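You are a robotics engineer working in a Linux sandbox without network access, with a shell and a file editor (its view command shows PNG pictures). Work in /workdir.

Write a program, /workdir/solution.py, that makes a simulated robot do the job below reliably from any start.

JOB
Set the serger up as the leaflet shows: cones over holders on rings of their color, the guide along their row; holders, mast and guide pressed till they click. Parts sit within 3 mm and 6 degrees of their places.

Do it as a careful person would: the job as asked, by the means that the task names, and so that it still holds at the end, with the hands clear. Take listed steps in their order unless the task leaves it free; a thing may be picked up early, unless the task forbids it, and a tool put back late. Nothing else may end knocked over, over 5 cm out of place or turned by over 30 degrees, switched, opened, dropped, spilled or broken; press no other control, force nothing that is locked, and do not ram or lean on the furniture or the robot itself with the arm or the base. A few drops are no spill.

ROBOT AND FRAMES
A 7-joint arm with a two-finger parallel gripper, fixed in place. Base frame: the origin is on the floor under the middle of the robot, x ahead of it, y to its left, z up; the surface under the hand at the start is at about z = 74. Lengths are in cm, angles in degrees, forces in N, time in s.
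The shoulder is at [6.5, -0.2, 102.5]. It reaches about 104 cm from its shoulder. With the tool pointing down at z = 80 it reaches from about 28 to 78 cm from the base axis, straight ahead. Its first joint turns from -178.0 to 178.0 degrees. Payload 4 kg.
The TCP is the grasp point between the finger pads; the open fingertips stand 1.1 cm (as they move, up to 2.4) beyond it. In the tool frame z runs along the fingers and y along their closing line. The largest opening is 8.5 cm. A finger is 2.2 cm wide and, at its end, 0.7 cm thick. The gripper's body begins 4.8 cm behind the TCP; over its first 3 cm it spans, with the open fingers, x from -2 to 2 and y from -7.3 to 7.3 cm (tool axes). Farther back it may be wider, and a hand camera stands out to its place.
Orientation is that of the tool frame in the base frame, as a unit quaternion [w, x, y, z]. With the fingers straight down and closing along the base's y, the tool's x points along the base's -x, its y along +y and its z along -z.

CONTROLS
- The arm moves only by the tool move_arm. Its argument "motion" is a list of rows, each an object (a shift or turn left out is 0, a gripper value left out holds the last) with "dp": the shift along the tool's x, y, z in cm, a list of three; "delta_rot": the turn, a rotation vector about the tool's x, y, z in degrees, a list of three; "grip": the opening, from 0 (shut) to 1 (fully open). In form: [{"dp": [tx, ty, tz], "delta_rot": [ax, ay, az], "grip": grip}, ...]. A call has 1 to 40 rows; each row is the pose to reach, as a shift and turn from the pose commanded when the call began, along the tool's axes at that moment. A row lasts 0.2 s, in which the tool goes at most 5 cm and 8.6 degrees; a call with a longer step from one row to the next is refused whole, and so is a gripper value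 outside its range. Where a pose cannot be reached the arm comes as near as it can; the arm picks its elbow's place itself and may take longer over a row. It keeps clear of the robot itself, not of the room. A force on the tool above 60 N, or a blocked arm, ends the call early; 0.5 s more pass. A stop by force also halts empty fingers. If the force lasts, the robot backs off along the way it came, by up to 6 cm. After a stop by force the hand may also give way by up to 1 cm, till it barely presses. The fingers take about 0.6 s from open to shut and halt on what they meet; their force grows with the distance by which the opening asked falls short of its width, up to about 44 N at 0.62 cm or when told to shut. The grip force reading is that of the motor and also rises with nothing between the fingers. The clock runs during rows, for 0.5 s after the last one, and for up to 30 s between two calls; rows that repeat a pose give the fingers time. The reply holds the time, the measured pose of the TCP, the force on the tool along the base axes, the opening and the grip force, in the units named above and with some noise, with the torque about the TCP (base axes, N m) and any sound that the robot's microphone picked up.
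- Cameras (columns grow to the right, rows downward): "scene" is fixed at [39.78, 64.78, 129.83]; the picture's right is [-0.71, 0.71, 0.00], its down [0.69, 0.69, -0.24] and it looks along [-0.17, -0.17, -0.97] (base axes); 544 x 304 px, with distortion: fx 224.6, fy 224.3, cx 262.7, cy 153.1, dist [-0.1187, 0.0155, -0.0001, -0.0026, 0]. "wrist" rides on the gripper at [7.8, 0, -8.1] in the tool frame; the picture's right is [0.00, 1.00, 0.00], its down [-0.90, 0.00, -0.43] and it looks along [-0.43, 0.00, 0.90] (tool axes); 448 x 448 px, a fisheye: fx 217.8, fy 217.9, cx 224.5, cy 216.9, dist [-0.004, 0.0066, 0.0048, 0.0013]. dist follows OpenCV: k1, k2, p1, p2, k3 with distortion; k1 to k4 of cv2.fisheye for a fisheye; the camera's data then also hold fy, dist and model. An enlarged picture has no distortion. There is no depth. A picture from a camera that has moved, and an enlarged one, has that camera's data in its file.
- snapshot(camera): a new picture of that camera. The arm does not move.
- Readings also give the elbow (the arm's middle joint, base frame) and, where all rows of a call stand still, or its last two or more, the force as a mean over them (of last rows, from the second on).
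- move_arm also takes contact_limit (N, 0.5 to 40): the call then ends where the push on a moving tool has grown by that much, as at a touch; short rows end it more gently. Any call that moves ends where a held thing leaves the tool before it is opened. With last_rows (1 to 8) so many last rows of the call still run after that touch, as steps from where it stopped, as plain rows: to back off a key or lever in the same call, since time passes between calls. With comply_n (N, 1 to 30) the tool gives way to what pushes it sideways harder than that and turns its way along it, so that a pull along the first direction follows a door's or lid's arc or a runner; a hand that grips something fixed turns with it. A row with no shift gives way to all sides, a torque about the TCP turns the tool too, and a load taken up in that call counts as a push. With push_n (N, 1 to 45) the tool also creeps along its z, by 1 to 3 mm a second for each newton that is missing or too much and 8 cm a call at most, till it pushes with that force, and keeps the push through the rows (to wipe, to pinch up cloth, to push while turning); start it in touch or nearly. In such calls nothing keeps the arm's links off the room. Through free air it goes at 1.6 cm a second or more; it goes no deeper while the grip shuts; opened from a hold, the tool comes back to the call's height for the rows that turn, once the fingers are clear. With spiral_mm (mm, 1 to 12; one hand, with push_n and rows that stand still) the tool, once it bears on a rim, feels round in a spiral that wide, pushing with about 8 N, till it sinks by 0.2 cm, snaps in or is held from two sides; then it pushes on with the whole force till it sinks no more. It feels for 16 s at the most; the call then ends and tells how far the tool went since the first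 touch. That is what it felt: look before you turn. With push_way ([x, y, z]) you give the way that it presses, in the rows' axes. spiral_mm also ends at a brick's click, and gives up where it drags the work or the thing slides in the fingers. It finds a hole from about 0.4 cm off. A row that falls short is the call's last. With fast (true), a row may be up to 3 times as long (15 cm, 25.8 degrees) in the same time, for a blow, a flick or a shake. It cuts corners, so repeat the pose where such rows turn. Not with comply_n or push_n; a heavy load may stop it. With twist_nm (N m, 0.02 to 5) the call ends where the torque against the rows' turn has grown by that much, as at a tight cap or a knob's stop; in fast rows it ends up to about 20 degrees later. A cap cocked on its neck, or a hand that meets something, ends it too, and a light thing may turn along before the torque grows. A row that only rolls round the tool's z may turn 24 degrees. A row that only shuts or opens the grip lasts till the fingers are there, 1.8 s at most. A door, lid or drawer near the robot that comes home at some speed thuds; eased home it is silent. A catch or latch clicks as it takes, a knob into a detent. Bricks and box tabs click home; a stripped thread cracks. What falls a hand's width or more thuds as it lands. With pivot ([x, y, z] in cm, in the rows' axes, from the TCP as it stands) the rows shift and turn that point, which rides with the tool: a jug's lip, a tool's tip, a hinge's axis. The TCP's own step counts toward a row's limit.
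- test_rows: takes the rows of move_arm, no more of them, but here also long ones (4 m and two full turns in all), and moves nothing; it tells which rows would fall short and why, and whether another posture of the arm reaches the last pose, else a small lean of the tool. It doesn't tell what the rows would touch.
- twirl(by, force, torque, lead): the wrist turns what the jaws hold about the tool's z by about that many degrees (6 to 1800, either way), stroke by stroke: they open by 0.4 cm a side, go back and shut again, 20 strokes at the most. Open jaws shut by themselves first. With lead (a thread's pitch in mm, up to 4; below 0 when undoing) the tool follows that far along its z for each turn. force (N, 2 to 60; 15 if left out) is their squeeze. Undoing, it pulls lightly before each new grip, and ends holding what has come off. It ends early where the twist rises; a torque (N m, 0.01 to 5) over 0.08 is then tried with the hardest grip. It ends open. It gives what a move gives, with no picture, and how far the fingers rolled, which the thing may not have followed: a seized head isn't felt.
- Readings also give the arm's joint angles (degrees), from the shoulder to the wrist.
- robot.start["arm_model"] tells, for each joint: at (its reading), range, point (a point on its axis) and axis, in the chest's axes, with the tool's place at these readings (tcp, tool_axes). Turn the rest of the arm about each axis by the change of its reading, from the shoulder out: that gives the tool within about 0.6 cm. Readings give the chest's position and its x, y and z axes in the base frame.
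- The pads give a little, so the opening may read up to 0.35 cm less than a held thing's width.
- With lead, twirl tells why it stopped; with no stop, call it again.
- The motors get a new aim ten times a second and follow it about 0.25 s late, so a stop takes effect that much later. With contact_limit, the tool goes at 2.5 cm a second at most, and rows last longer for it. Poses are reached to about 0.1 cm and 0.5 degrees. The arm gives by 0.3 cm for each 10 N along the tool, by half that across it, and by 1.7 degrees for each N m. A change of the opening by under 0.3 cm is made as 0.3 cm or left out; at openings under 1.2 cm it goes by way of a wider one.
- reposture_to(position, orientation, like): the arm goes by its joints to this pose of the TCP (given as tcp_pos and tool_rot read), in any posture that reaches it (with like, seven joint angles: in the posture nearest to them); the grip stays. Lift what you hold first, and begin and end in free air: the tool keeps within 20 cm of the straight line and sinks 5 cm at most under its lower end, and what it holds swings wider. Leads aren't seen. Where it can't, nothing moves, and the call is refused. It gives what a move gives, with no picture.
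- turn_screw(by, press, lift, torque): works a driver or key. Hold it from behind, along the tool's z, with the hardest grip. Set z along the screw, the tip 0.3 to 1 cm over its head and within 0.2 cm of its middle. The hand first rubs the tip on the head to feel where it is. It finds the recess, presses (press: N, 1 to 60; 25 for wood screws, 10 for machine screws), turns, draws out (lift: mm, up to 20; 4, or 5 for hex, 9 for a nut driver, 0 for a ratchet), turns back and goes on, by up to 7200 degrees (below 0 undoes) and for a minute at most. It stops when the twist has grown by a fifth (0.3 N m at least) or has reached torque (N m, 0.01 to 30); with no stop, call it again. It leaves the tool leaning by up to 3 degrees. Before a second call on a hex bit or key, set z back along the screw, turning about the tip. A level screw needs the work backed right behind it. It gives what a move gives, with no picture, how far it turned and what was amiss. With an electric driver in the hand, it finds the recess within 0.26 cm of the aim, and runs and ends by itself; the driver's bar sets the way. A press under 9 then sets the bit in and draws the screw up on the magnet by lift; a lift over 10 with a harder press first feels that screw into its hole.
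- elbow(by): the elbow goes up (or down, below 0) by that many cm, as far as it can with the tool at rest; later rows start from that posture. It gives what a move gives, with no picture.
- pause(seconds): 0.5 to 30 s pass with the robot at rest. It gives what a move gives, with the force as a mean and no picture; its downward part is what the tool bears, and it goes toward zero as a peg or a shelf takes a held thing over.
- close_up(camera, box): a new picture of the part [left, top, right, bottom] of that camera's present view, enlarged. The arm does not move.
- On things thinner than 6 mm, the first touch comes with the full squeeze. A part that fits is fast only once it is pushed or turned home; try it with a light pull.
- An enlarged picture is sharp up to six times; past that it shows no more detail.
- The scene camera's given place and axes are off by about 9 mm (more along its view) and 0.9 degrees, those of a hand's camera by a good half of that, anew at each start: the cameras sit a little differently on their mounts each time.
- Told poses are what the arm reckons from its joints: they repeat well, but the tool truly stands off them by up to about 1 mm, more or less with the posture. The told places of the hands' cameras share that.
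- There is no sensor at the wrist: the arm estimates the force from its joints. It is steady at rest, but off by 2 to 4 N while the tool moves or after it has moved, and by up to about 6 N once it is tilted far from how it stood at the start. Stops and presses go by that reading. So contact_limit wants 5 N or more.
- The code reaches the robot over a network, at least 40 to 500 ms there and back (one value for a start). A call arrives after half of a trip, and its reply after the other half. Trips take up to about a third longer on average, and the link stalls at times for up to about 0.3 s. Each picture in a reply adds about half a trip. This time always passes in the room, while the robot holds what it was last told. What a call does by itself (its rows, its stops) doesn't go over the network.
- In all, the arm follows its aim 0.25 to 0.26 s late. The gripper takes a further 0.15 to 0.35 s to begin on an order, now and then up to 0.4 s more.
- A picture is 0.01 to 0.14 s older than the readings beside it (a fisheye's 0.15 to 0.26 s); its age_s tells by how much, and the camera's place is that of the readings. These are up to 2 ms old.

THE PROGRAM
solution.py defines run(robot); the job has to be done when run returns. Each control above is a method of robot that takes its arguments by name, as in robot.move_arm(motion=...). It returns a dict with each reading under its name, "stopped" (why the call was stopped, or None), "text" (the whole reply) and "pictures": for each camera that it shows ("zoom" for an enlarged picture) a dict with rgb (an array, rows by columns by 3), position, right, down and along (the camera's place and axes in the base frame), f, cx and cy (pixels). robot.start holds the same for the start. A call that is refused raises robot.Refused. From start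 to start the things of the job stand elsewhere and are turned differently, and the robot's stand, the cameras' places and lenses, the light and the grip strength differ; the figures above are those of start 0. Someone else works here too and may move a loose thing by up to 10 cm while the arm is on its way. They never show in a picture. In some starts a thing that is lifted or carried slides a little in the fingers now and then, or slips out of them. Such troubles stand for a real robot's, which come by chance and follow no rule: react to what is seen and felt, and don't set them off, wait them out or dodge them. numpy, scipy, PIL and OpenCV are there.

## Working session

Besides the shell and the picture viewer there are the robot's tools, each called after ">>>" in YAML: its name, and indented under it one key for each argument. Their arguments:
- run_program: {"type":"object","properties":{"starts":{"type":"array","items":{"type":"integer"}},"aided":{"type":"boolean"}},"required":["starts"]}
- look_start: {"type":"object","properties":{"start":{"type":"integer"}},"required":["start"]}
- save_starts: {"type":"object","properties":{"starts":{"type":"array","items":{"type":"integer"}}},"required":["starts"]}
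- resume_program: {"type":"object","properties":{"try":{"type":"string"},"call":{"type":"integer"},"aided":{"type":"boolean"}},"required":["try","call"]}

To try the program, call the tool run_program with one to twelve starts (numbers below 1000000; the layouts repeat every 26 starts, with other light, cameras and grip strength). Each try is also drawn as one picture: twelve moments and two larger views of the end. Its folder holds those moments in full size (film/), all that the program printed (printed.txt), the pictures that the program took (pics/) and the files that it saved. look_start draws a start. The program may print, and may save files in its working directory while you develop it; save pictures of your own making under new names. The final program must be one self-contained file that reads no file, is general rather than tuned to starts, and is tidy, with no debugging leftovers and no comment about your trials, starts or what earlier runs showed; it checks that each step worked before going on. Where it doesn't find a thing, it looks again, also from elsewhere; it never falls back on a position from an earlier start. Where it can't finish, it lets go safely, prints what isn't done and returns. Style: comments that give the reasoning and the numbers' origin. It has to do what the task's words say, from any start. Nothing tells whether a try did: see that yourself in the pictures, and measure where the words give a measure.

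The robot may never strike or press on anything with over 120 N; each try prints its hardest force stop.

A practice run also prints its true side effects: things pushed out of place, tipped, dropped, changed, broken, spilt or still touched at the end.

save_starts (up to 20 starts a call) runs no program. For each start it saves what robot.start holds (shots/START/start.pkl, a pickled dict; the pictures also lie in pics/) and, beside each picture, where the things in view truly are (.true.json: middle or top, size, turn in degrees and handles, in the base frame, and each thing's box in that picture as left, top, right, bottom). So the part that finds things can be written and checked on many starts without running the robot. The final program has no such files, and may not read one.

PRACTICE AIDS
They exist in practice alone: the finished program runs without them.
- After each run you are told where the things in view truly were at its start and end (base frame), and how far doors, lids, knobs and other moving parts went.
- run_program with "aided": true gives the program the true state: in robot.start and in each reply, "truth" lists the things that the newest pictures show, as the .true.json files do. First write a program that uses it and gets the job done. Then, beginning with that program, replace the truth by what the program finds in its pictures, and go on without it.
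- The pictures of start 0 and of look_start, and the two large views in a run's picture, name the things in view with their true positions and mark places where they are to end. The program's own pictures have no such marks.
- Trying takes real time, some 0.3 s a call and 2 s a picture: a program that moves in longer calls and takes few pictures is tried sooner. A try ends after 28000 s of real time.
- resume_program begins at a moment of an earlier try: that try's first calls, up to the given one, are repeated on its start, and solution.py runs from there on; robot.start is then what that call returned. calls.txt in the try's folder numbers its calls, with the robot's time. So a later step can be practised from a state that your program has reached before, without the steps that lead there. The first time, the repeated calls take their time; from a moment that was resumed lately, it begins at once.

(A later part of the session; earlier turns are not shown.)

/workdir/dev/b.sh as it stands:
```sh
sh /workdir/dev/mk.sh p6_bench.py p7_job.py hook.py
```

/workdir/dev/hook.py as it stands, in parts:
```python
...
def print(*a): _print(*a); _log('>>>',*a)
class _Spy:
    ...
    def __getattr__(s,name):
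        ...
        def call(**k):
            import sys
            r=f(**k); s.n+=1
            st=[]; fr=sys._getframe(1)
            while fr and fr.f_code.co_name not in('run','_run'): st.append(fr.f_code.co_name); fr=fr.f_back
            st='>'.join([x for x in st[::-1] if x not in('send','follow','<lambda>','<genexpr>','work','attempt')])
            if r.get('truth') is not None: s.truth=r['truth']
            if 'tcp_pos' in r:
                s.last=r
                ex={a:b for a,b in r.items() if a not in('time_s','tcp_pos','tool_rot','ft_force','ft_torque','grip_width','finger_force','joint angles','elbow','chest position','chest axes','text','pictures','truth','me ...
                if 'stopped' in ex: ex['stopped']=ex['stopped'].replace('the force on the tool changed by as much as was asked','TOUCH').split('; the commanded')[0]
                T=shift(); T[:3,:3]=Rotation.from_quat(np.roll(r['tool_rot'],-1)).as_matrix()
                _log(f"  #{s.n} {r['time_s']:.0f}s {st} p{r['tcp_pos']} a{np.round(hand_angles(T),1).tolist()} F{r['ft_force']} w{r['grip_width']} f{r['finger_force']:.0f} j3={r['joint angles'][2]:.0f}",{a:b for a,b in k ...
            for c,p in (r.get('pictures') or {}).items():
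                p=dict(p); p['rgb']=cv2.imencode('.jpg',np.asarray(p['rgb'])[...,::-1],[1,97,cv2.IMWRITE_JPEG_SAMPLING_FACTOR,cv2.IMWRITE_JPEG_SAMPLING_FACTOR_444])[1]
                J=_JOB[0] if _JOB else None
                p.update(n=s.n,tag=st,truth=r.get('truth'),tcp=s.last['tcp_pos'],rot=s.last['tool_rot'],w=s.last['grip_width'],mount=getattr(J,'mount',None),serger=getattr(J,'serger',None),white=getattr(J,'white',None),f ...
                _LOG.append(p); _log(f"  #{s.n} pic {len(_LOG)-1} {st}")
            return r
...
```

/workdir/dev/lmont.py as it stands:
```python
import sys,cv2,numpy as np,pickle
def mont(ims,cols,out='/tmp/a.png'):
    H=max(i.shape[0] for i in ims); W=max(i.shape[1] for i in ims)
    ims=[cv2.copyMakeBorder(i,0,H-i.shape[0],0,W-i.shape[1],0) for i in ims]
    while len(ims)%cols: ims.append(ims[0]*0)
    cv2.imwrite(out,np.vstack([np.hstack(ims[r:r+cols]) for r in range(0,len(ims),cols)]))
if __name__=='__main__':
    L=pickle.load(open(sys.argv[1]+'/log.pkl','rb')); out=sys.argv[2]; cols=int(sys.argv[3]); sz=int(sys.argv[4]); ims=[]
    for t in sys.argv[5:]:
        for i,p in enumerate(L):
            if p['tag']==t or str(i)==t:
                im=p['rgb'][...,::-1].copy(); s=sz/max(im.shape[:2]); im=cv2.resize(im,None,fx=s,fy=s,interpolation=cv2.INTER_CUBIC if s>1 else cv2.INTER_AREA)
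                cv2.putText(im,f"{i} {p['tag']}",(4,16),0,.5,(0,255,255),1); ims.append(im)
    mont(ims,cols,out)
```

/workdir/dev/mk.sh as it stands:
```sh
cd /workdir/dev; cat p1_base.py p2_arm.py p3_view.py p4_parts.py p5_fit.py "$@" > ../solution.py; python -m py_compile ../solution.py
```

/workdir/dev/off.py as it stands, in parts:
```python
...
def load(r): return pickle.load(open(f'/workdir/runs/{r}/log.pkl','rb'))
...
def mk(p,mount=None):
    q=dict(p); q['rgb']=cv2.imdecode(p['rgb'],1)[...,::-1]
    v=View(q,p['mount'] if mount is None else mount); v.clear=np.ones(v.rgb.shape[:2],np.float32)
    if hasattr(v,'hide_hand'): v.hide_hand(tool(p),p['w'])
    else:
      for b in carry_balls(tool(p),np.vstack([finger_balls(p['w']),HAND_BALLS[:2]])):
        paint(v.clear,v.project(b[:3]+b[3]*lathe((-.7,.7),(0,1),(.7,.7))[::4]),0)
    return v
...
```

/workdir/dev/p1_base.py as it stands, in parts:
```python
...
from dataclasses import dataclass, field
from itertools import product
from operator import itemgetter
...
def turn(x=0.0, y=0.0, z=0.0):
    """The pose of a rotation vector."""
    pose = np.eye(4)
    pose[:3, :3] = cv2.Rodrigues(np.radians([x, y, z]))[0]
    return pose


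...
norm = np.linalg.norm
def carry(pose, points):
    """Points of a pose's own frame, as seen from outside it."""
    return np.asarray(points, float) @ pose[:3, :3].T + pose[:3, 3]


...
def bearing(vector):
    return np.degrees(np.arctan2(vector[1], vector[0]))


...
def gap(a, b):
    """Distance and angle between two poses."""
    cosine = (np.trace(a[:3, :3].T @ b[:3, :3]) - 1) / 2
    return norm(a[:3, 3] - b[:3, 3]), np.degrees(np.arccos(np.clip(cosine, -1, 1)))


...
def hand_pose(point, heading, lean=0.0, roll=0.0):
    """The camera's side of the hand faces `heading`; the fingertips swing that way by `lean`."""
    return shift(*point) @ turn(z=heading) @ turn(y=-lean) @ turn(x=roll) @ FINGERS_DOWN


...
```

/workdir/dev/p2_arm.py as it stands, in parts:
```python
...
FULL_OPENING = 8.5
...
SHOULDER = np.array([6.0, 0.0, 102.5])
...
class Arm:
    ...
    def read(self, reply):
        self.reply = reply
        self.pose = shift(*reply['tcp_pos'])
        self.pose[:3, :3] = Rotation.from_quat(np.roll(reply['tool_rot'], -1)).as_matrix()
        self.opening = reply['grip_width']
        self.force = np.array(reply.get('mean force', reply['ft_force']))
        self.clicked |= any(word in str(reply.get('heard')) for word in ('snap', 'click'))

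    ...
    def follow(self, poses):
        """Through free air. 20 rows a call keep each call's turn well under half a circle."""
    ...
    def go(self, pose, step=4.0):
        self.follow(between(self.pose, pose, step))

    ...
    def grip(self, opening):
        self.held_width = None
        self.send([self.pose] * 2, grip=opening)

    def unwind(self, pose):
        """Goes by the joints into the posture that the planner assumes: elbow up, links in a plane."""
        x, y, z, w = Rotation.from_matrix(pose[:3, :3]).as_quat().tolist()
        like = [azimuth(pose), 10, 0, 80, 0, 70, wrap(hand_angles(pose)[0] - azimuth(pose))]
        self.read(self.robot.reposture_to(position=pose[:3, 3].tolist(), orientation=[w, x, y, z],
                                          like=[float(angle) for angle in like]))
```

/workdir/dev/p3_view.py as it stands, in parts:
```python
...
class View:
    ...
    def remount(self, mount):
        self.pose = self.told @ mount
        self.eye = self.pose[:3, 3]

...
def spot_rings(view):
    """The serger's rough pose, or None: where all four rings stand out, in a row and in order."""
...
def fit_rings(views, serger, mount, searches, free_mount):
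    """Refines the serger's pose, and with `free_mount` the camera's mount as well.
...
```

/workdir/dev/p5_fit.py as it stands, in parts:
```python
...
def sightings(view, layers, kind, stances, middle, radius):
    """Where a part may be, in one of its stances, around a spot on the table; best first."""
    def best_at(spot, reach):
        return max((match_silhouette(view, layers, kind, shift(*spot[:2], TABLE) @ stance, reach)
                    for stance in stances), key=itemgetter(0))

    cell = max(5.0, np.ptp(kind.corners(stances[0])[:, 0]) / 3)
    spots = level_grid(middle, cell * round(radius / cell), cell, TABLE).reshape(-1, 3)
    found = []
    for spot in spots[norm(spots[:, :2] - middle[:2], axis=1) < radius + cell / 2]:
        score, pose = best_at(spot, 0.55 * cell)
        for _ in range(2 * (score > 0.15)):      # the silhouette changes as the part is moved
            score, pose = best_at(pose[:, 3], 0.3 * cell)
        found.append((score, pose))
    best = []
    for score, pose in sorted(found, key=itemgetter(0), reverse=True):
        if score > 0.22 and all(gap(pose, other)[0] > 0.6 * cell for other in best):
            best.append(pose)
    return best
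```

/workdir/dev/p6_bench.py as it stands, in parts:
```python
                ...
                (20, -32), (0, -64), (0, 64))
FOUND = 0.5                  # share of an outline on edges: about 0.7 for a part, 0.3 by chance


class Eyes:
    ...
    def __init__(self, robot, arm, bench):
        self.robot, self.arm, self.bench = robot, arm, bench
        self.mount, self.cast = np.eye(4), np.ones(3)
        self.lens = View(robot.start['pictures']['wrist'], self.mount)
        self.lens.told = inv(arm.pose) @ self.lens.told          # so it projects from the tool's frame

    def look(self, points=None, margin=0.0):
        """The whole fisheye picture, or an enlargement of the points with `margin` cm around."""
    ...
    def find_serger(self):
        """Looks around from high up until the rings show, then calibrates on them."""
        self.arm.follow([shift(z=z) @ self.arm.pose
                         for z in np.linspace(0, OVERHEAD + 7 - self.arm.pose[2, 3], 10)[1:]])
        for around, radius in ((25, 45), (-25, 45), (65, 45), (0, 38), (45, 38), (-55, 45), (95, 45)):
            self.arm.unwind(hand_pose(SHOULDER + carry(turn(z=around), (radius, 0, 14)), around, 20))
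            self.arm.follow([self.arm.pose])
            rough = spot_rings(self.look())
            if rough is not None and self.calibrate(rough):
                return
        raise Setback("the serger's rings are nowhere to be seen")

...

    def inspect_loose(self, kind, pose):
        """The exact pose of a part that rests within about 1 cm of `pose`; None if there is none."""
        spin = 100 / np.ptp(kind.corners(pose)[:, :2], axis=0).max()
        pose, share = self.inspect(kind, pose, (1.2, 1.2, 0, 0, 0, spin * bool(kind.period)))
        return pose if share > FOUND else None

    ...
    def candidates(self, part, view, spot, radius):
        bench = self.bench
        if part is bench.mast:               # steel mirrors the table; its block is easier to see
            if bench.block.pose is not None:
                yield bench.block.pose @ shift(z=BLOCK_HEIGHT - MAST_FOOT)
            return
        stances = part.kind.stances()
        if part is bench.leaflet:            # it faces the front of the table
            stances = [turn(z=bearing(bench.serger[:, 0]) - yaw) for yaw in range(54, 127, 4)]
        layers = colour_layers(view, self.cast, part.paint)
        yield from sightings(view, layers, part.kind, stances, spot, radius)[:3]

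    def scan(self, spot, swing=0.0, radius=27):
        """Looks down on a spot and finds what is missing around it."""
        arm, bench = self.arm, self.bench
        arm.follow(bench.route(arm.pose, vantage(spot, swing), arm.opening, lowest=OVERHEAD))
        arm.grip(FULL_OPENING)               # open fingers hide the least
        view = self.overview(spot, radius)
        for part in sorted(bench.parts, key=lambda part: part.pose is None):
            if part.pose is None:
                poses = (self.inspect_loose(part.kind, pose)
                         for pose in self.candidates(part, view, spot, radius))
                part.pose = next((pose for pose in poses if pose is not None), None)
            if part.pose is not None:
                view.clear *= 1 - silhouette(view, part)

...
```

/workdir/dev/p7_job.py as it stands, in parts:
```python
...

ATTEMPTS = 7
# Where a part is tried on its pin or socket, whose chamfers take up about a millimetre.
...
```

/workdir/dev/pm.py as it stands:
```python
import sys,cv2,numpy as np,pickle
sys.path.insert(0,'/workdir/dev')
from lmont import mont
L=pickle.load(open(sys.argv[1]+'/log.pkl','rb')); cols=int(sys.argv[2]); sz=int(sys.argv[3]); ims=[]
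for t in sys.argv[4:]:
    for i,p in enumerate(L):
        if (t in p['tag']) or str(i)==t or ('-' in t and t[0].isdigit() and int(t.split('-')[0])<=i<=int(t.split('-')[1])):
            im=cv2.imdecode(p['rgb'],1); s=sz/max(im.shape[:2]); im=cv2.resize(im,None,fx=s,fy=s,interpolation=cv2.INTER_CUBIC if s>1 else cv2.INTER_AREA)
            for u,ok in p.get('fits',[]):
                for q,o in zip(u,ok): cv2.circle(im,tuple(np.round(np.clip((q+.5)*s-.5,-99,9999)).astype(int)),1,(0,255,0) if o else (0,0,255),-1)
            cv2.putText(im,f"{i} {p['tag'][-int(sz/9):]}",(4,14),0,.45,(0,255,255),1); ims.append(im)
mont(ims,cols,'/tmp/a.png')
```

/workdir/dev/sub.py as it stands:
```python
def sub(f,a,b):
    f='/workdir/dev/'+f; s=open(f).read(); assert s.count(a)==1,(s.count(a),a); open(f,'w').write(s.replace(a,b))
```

>>> run_program:
  starts: [7]
  aided: true

```text
start 7: the program crashed; ended at 100 s after 44 calls; force stops 0; side effects: none; picture: runs/013_start7/film.png
truly, at the start (base frame, cm): serger cone middle [58.0, 53.4, 79.6], turned -15.0 degrees; serger cone middle [34.2, 44.9, 79.6], turned -23.0 degrees; serger cone middle [48.1, 43.3, 79.6], turned 94.0 degrees; serger cone middle [40.9, 35.0, 79.6], turned 2.0 degrees; trim catcher middle [38.8, -32.2, 76.5], turned -129.0 degrees; cone holder middle [33.9, 23.7, 76.0], turned 129.0 degrees; cone holder middle [47.4, 26.6, 76.0], turned 9.0 degrees; cone holder middle [51.0, 18.1, 76.0], turned 3.0 degrees; cone holder middle [60.3, 19.4, 76.0], turned 37.0 degrees; thread mast middle [57.9, 32.2, 87.0], turned -67.0 degrees; thread guide middle [49.6, -21.5, 75.2], turned 12.0 degrees; mast block middle [57.9, 32.2, 75.7], turned -67.0 degrees
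truly, at the end (base frame, cm): serger cone middle [58.0, 53.4, 79.6], turned -15.0 degrees; serger cone middle [34.2, 44.9, 79.6], turned -23.0 degrees; serger cone middle [48.1, 43.3, 79.6], turned 94.0 degrees; serger cone middle [40.9, 35.0, 79.6], turned 2.0 degrees; trim catcher middle [38.8, -32.2, 76.5], turned -129.0 degrees; cone holder middle [33.9, 23.7, 76.0], turned 129.0 degrees; cone holder middle [47.4, 26.6, 76.0], turned 9.0 degrees; cone holder middle [51.0, 18.1, 76.0], turned 3.0 degrees; cone holder middle [60.3, 19.4, 76.0], turned 37.0 degrees; thread mast middle [57.9, 32.2, 87.0], turned -67.0 degrees; thread guide middle [49.6, -21.5, 75.2], turned 12.0 degrees
Traceback (most recent call last):
  File "solution.py", line 1140, in run
    try: _run(_Spy(robot))
         ~~~~^^^^^^^^^^^^^
  File "solution.py", line 1085, in run
    Job(robot).work()
    ~~~~~~~~~~~~~~~^^
  File "solution.py", line 1071, in work
    self.eyes.find_serger()
    ~~~~~~~~~~~~~~~~~~~~~^^
  File "solution.py", line 851, in find_serger
    self.arm.unwind(hand_pose(SHOULDER + carry(turn(z=around), (radius, 0, 14)), around, 20))
    ~~~~~~~~~~~~~~~^^^^^^^^^^^^^^^^^^^^^^^^^^^^^^^^^^^^^^^^^^^^^^^^^^^^^^^^^^^^^^^^^^^^^^^^^^
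  File "solution.py", line 302, in unwind
    self.read(self.robot.reposture_to(position=pose[:3, 3].tolist(), orientation=[w, x, y, z],
              ~~~~~~~~~~~~~~~~~~~~~~~^^^^^^^^^^^^^^^^^^^^^^^^^^^^^^^^^^^^^^^^^^^^^^^^^^^^^^^^^
  File "solution.py", line 1104, in call
    r=f(**k); s.n+=1
Refused: it found no way there; nothing moved
```

```bash
cd /workdir; head -22 runs/013_start7/log.txt | cut -c1-200; cat > /tmp/t8.py <<'EOF'
exec(open('/workdir/dev/off.py').read())
L=load('013_start7'); S=spot_rings(mk(L[0])); print(S)
V=[mk(p) for p in L[1:5]]; print(fit_rings(V,S,np.eye(4),(1,.6,.35),True)); print([v.clear.mean() for v in V])
EOF
python /tmp/t8.py
```

```text
  #1 3s find_serger p[27.25, 37.3, 118.06] a[-179.9, -0.0, 0.0] F[-1.4, -0.9, 0.2] w8.52 f0 j3=-4  
  #2 10s find_serger>unwind p[46.75, 19.02, 116.5] a[25.3, 20.2, -0.1] F[-2.1, 0.4, 0.9] w8.52 f0 j3=-3  
  #3 11s find_serger p[46.76, 19.02, 116.49] a[25.3, 20.2, -0.1] F[-2.0, 0.4, 0.8] w8.52 f0 j3=-3  
  #4 pic 0 find_serger>look
  #5 14s find_serger>calibrate>go p[45.99, 17.59, 111.39] a[9.6, 25.0, -0.0] F[-2.8, -0.4, 2.1] w8.52 f0 j3=-4  
  #6 pic 1 find_serger>calibrate>look
  #7 18s find_serger>calibrate>go p[50.43, 26.2, 106.73] a[-80.0, 9.8, -0.5] F[-1.9, -1.1, 1.6] w8.52 f0 j3=5  
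  #8 pic 2 find_serger>calibrate>look
  #9 22s find_serger>calibrate>go p[40.95, 16.05, 105.11] a[0.1, 30.3, -0.0] F[-1.5, 0.7, 0.4] w8.52 f0 j3=-3  
  #10 pic 3 find_serger>calibrate>look
  #11 27s find_serger>calibrate>go p[51.95, 9.86, 106.17] a[95.0, 15.0, 0.1] F[-0.7, -0.3, -1.4] w8.52 f0 j3=18  
  #12 pic 4 find_serger>calibrate>look
  #13 34s find_serger>unwind p[46.79, -19.01, 116.49] a[-24.9, 20.3, 0.1] F[-3.4, -0.7, 0.5] w8.52 f0 j3=-0  
  #14 35s find_serger p[46.78, -19.01, 116.48] a[-24.9, 20.3, 0.1] F[-3.4, -0.8, 0.6] w8.52 f0 j3=-0  
  #15 pic 5 find_serger>look
  #16 41s find_serger>unwind p[25.0, 40.75, 116.53] a[64.9, 19.8, 0.1] F[-1.2, 1.0, 0.1] w8.52 f0 j3=-5  
  #17 42s find_serger p[25.04, 40.73, 116.53] a[64.9, 19.9, 0.2] F[-1.1, 0.9, 0.0] w8.52 f0 j3=-5  
  #18 pic 6 find_serger>look
  #19 48s find_serger>unwind p[44.01, -0.05, 116.49] a[-0.1, 20.0, 0.1] F[-1.9, 2.3, 1.5] w8.52 f0 j3=-11  
  #20 49s find_serger p[44.02, -0.01, 116.5] a[-0.0, 20.0, 0.2] F[-1.9, 2.4, 1.5] w8.52 f0 j3=-11  
  #21 pic 7 find_serger>look
  #22 53s find_serger>calibrate>go p[46.54, 17.8, 111.31] a[10.0, 24.8, -0.2] F[-1.8, -0.9, 1.8] w8.52 f0 j3=-28  Traceback (most recent call last):
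  File "/tmp/t8.py", line 2, in <module>
    L=load('013_start7'); S=spot_rings(mk(L[0])); print(S)
                                       ~~^^^^^^
  File "<string>", line 12, in mk
  File "<string>", line 27, in __init__
  File "<string>", line 30, in remount
ValueError: matmul: Input operand 1 does not have enough dimensions (has 0, gufunc core with signature (n?,k),(k,m?)->(n?,m?) requires 1)
```

```bash
cd /workdir; python - <<'EOF'
import sys; sys.path.insert(0,'/workdir/dev')
from sub import sub
sub('hook.py',"mount=getattr(J,'mount',None),serger=getattr(J,'serger',None),white=getattr(J,'white',None)","mount=J.eyes.mount,serger=J.bench.serger,white=J.eyes.cast,parts=[(q.kind.name,q.paint,q.pose,q.seated) for q in J.bench.parts]")
EOF
sed -i 's/mk(L\[0\])/mk(L[0],np.eye(4))/; s/mk(p)/mk(p,np.eye(4))/' /tmp/t8.py; python /tmp/t8.py; python dev/pm.py runs/013_start7 5 300 0-4
```

```text
[[ 1.    0.    0.   51.52]
 [ 0.    1.    0.   12.15]
 [ 0.    0.    1.   74.  ]
 [ 0.    0.    0.    1.  ]]
(array([[ 1.  ,  0.01,  0.  , 50.54],
       [-0.01,  1.  ,  0.  , 12.85],
       [ 0.  ,  0.  ,  1.  , 74.  ],
       [ 0.  ,  0.  ,  0.  ,  1.  ]]), array([[ 1.  , -0.  ,  0.02, -0.01],
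       [ 0.  ,  1.  ,  0.03, -0.28],
       [-0.02, -0.03,  1.  ,  2.07],
       [ 0.  ,  0.  ,  0.  ,  1.  ]]), np.int64(6))
[np.float32(1.0), np.float32(1.0), np.float32(1.0), np.float32(1.0)]
```

View /tmp/a.png

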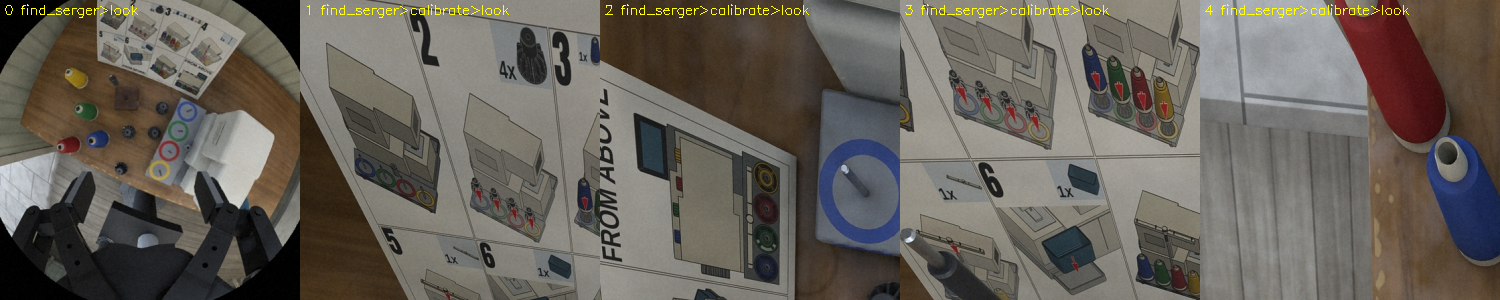

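```bash
cd /workdir; python - <<'EOF'
import sys; sys.path.insert(0,'/workdir/dev')
from sub import sub
sub('p6_bench.py',"# so it projects from the tool's frame\n","# so it projects from the tool's frame\n        self.lens.remount(self.mount)\n")
sub('p6_bench.py',"""        for around, radius in ((25, 45), (-25, 45), (65, 45), (0, 38), (45, 38), (-55, 45), (95, 45)):
            self.arm.unwind(hand_pose(SHOULDER + carry(turn(z=around), (radius, 0, 14)), around, 20))
            self.arm.follow([self.arm.pose])
""","""        lookouts = [hand_pose(SHOULDER + carry(turn(z=around), (45, 0, 14)), around, 20)
                    for around in (25, -25, 65, 0, 45, -55, 95)]
        self.arm.unwind(lookouts[0])
        for lookout in lookouts:
            self.arm.go(lookout)
""")
EOF
sh dev/b.sh
```

```text
(no output)
```

>>> run_program:
  starts: [7]
  aided: true

```text
start 7: the program ran to its end; ended at 627 s after 357 calls; force stops 0; side effects: none; picture: runs/014_start7/film.png
truly, at the start (base frame, cm): serger cone middle [58.0, 53.4, 79.6], turned -15.0 degrees; serger cone middle [34.2, 44.9, 79.6], turned -23.0 degrees; serger cone middle [48.1, 43.3, 79.6], turned 94.0 degrees; serger cone middle [40.9, 35.0, 79.6], turned 2.0 degrees; trim catcher middle [38.8, -32.2, 76.5], turned -129.0 degrees; cone holder middle [33.9, 23.7, 76.0], turned 129.0 degrees; cone holder middle [47.4, 26.6, 76.0], turned 9.0 degrees; cone holder middle [51.0, 18.1, 76.0], turned 3.0 degrees; cone holder middle [60.3, 19.4, 76.0], turned 37.0 degrees; thread mast middle [57.9, 32.2, 87.0], turned -67.0 degrees; thread guide middle [49.6, -21.5, 75.2], turned 12.0 degrees; mast block middle [57.9, 32.2, 75.7], turned -67.0 degrees
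truly, at the end (base frame, cm): serger cone middle [58.0, 53.4, 79.6], turned -15.0 degrees; serger cone middle [34.2, 44.9, 79.6], turned -23.0 degrees; serger cone middle [48.1, 43.3, 79.6], turned 94.0 degrees; serger cone middle [40.9, 35.0, 79.6], turned 2.0 degrees; trim catcher middle [38.8, -32.2, 76.5], turned -129.0 degrees; cone holder middle [33.9, 23.7, 76.0], turned 129.0 degrees; cone holder middle [47.4, 26.6, 76.0], turned 9.0 degrees; cone holder middle [51.0, 18.1, 76.0], turned 3.0 degrees; cone holder middle [60.3, 19.4, 76.0], turned 37.0 degrees; thread mast middle [57.9, 32.2, 87.0], turned -67.0 degrees; thread guide middle [49.6, -21.5, 75.2], turned 12.0 degrees
holder: it is nowhere to be seen
holder: it is nowhere to be seen
holder: it is nowhere to be seen
holder: it is nowhere to be seen
holder: it is nowhere to be seen
holder: it is nowhere to be seen
holder: it is nowhere to be seen
Not done: the holder could not be seated
```

```bash
cd /workdir; sed -n 13,140p runs/014_start7/log.txt | grep -v "grip\|inspect>look" | cut -c1-150 | head -50
```

```text
  #13 32s search>scan p[36.58, 16.29, 111.09] a[28.0, 15.2, 0.4] F[0.5, -0.5, 0.2] w8.52 f0 j3=7  
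  #15 pic 5 search>scan>overview>look
     fit leaflet 0.62 at [-24.18   8.11   0.  ] tilt 0.0 moved [ 0.15 -0.02  0.  ] [0.  0.  0.1] 
     fit mast block 0.77 at [ 6.61 21.14  0.  ] tilt 0.0 moved [-0.2  -0.16  0.  ] [0.  0.  3.5] truth off [ 0.02 -0.05  0.  ] tilt 0
     fit mast 0.77 at [ 6.55 21.14  0.8 ] tilt 0.0 moved [-0.06 -0.    0.  ] [0. 0. 0.] truth off [-0.04 -0.06  0.  ] tilt 0
     fit cone 0.25 at [ 5.22 39.65  0.  ] tilt 0.0 moved [-0.09  0.2   0.  ] [0. 0. 0.] truth off [-1.47 -2.75 -0.07] tilt 0
     fit cone 0.81 at [-3.2  32.22  0.  ] tilt 0.0 moved [-0.06 -0.16  0.  ] [0. 0. 0.] truth off [ 0.01 -0.07 -0.07] tilt 0
     fit cone 0.88 at [-10.36  23.91   0.  ] tilt 0.0 moved [-1.28 -0.08  0.  ] [0. 0. 0.] truth off [ 0.06 -0.08 -0.07] tilt 0
     fit guide 0.53 at [18.67  6.94  0.  ] tilt 0.0 moved [ 0.07 -1.62  0.  ] [ 0.  0. -0.] 
     fit holder 0.87 at [-3.94 15.56  0.  ] tilt 0.0 moved [-0.01  0.03  0.  ] [0. 0. 0.] truth off [-0.03 -0.03  0.  ] tilt 0
     fit holder 0.88 at [-0.31  7.06  0.  ] tilt 0.0 moved [-0.09  0.05  0.  ] [0. 0. 0.] truth off [ 0.   -0.04  0.  ] tilt 0
     fit holder 0.87 at [9.01 8.27 0.  ] tilt 0.0 moved [ 0.1  -0.43  0.  ] [0. 0. 0.] truth off [ 0.03 -0.12  0.  ] tilt 0
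  #26 64s search>scan p[58.7, 30.15, 110.89] a[29.7, 14.4, -0.1] F[-1.0, -0.7, -0.6] w8.52 f0 j3=7  
  #28 pic 16 search>scan>overview>look
     fit cone 0.86 at [ 6.73 42.32  0.  ] tilt 0.0 moved [-0.   -0.08  0.  ] [0. 0. 0.] truth off [ 0.04 -0.07 -0.07] tilt 0
     fit cone 0.83 at [-17.06  33.86   0.  ] tilt 0.0 moved [-2.32 -0.6   0.  ] [0. 0. 0.] truth off [ 0.05 -0.04 -0.07] tilt 0
  #31 71s search>scan p[44.79, 45.46, 110.98] a[49.6, 15.3, -0.1] F[-1.7, 1.2, 1.0] w8.52 f0 j3=0  
  #33 pic 19 search>scan>overview>look
     fit holder 0.17 at [-12.48  68.18   0.  ] tilt 0.0 moved [ 0.12 -0.97  0.  ] [0. 0. 0.] truth off [-8.57 52.58  0.  ] tilt 0
  #35 79s search>scan p[48.88, -16.81, 111.03] a[-21.6, 15.0, 0.1] F[-1.2, -2.2, 0.2] w8.52 f0 j3=27  
  #36 81s search>scan p[43.0, -23.69, 111.02] a[-32.6, 14.8, 0.0] F[0.0, 1.7, 0.4] w8.52 f0 j3=31  
  #38 pic 21 search>scan>overview>look
     fit trim catcher 0.84 at [-12.57 -43.24   0.  ] tilt 0.0 moved [ 0.   -0.07  0.  ] [0.  0.  1.3] truth off [-0.04 -0.03  0.  ] tilt 0
  #40 90s search>scan p[61.48, 9.46, 110.91] a[9.8, 15.3, -0.4] F[-1.9, 1.7, 0.8] w8.52 f0 j3=15  
  #42 pic 23 search>scan>overview>look
     fit guide 0.47 at [18.4   9.77  0.  ] tilt 0.0 moved [0.03 0.41 0.  ] [ 0.   0.  -0.5] 
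     fit guide 0.40 at [29.09 -1.78  0.  ] tilt 0.0 moved [-0.41  0.    0.  ] [ 0.   0.  -0.8] 
     fit guide 0.36 at [18.24 16.05  0.  ] tilt 0.0 moved [ 0.1  -1.42  0.  ] [ 0.   0.  -0.4] 
     fit holder 0.23 at [ 16.27 -10.04   0.  ] tilt 0.0 moved [-0.02  0.42  0.  ] [0. 0. 0.] truth off [  7.28 -18.43   0.  ] tilt 0
  #47 110s search>scan p[29.33, 31.04, 111.14] a[53.1, 15.0, 0.1] F[-0.3, 1.2, 0.5] w8.52 f0 j3=-6  
  #49 pic 28 search>scan>overview>look
     fit holder 0.26 at [ 5.02 26.7   0.  ] tilt 0.0 moved [-0.13 -0.54  0.  ] [0. 0. 0.] truth off [ 8.94 11.11  0.  ] tilt 0
  #51 126s search>scan p[32.1, 2.68, 111.05] a[5.7, 4.8, -0.1] F[0.3, 0.9, 0.1] w8.52 f0 j3=17  
  #53 pic 30 search>scan>overview>look
     fit guide 0.31 at [-22.8  -28.68   0.  ] tilt 0.0 moved [ 0.38 -0.21  0.  ] [0. 0. 2.] truth off [-21.08   3.83   0.15] tilt 0
  #55 137s search>scan p[29.32, -17.15, 110.95] a[-36.2, 15.2, 0.1] F[-1.0, 0.8, 0.3] w8.52 f0 j3=31  
  #57 pic 32 search>scan>overview>look
     fit guide 0.88 at [ -1.8  -32.54   0.  ] tilt 0.0 moved [-0.13 -0.02  0.  ] [ 0.  0. -0.] truth off [-0.08 -0.03  0.15] tilt 0
  #59 154s search>scan p[61.91, -17.98, 110.94] a[-17.8, 15.1, 0.2] F[-0.9, 0.8, 1.8] w8.52 f0 j3=39  
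  #61 pic 34 search>scan>overview>look
  #62 159s search>scan p[44.79, -45.46, 111.05] a[-49.8, 14.9, 0.1] F[-1.5, 0.2, 1.7] w8.52 f0 j3=46  
  #64 pic 35 search>scan>overview>look
  #65 166s search>scan p[68.7, 14.41, 111.08] a[12.8, 22.3, -0.2] F[-0.6, -0.1, -0.1] w8.52 f0 j3=31  
  #66 170s search>scan p[40.95, 58.13, 111.14] a[59.0, 28.1, 0.1] F[-1.2, 2.0, -1.0] w8.52 f0 j3=18  
  #68 pic 36 search>scan>overview>look
     fit holder 0.18 at [-13.24  70.95   0.  ] tilt 0.0 moved [-0.01  0.06  0.  ] [0. 0. 0.] truth off [-9.33 55.36  0.  ] tilt 0
  #70 175s install>pick>search>scan p[35.83, 49.61, 110.99] a[58.9, 15.2, 0.1] F[-2.4, -0.7, 0.5] w8.52 f0 j3=20  
  #72 pic 38 install>pick>search>scan>overview>look
     fit holder 0.18 at [-14.51  71.05   0.  ] tilt 0.0 moved [-0.27  1.19  0.  ] [0. 0. 0.] truth off [-10.6   55.46   0.  ] tilt 0
  #74 180s install>pick>search>scan p[44.92, 45.42, 111.02] a[49.7, 14.9, -0.2] F[-1.7, 1.8, 0.4] w8.52 f0 j3=22  
```

```bash
cd /workdir; python - <<'EOF'
import sys; sys.path.insert(0,'/workdir/dev')
from sub import sub
s=open('/workdir/dev/p5_fit.py').read()
a=s.index("    found = []\n    for spot in spots[")
s=s[:a]+'''    rough = [best_at(spot, 0.55 * cell) for spot in spots if norm(spot[:2] - middle[:2]) < radius + cell / 2]
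    tried = []
    for score, pose in sorted(rough, key=itemgetter(0), reverse=True)[:12]:
        for _ in range(3 * (score > 0.12)):      # the silhouette changes as the part is moved
            score, pose = best_at(pose[:, 3], 0.3 * cell)
        if score > 0.22 and all(gap(pose, other)[0] > 1.5 for other in tried):
            tried.append(pose)
            yield pose
'''
open('/workdir/dev/p5_fit.py','w').write(s)
sub('p6_bench.py',"""        if part is bench.leaflet:            # it faces the front of the table
            stances = [turn(z=bearing(bench.serger[:, 0]) - yaw) for yaw in range(54, 127, 4)]
""","""        if part is bench.leaflet:            # it stands behind the parts and faces the robot's side
            stances = [turn(z=bearing(bench.serger[:, 0]) - yaw) for yaw in range(54, 127, 4)]
            spot, radius = carry(bench.serger, (28, 25, 0)), 22
""")
sub('p6_bench.py',"yield from sightings(view, layers, part.kind, stances, spot, radius)[:3]","yield from islice(sightings(view, layers, part.kind, stances, spot, radius), 3)")
sub('p1_base.py',"from itertools import product","from itertools import islice, product")
sub('p6_bench.py',"FOUND = 0.5                  # share of an outline on edges: about 0.7 for a part, 0.3 by chance\n","""# The share of an outline that lies on edges is 0.7 to 0.9 for a part; clutter gives up to 0.55.
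FOUND_ANEW, FOUND = 0.62, 0.45
""")
sub('p6_bench.py',"def inspect_loose(self, kind, pose):","def inspect_loose(self, kind, pose, needed=FOUND):")
sub('p6_bench.py',"return pose if share > FOUND else None","return pose if share > needed else None")
sub('p6_bench.py',"poses = (self.inspect_loose(part.kind, pose)","poses = (self.inspect_loose(part.kind, pose, FOUND_ANEW)")
sub('p6_bench.py',"""        arm.grip(FULL_OPENING)               # open fingers hide the least
""","""        if arm.opening < FULL_OPENING - 0.5:
            arm.grip(FULL_OPENING)           # open fingers hide the least
""")
EOF
sed -i 's/^ATTEMPTS = 7/ATTEMPTS = 4/' dev/p7_job.py; sh dev/b.sh
```

```text
(no output)
```

>>> run_program:
  starts: [7]
  aided: true

```text
start 7: the program ran to its end; ended at 908 s after 554 calls; force stops 0; side effects: none; picture: runs/015_start7/film.png
truly, at the start (base frame, cm): serger cone middle [58.0, 53.4, 79.6], turned -15.0 degrees; serger cone middle [34.2, 44.9, 79.6], turned -23.0 degrees; serger cone middle [48.1, 43.3, 79.6], turned 94.0 degrees; serger cone middle [40.9, 35.0, 79.6], turned 2.0 degrees; trim catcher middle [38.8, -32.2, 76.5], turned -129.0 degrees; cone holder middle [33.9, 23.7, 76.0], turned 129.0 degrees; cone holder middle [47.4, 26.6, 76.0], turned 9.0 degrees; cone holder middle [51.0, 18.1, 76.0], turned 3.0 degrees; cone holder middle [60.3, 19.4, 76.0], turned 37.0 degrees; thread mast middle [57.9, 32.2, 87.0], turned -67.0 degrees; thread guide middle [49.6, -21.5, 75.2], turned 12.0 degrees; mast block middle [57.9, 32.2, 75.7], turned -67.0 degrees
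truly, at the end (base frame, cm): serger cone middle [39.9, 11.1, 82.8], turned -45.0 degrees; serger cone middle [47.6, 11.2, 82.8], turned -67.0 degrees; serger cone middle [55.1, 11.1, 82.8], turned 94.0 degrees; serger cone middle [62.7, 11.1, 82.8], turned -12.0 degrees; trim catcher middle [43.5, -15.8, 77.5], turned 179.0 degrees; thread mast middle [51.3, 6.3, 89.8], turned -14.0 degrees; thread guide middle [51.3, 6.3, 101.5], turned 0.0 degrees
cone: things are no longer where they were
done
```

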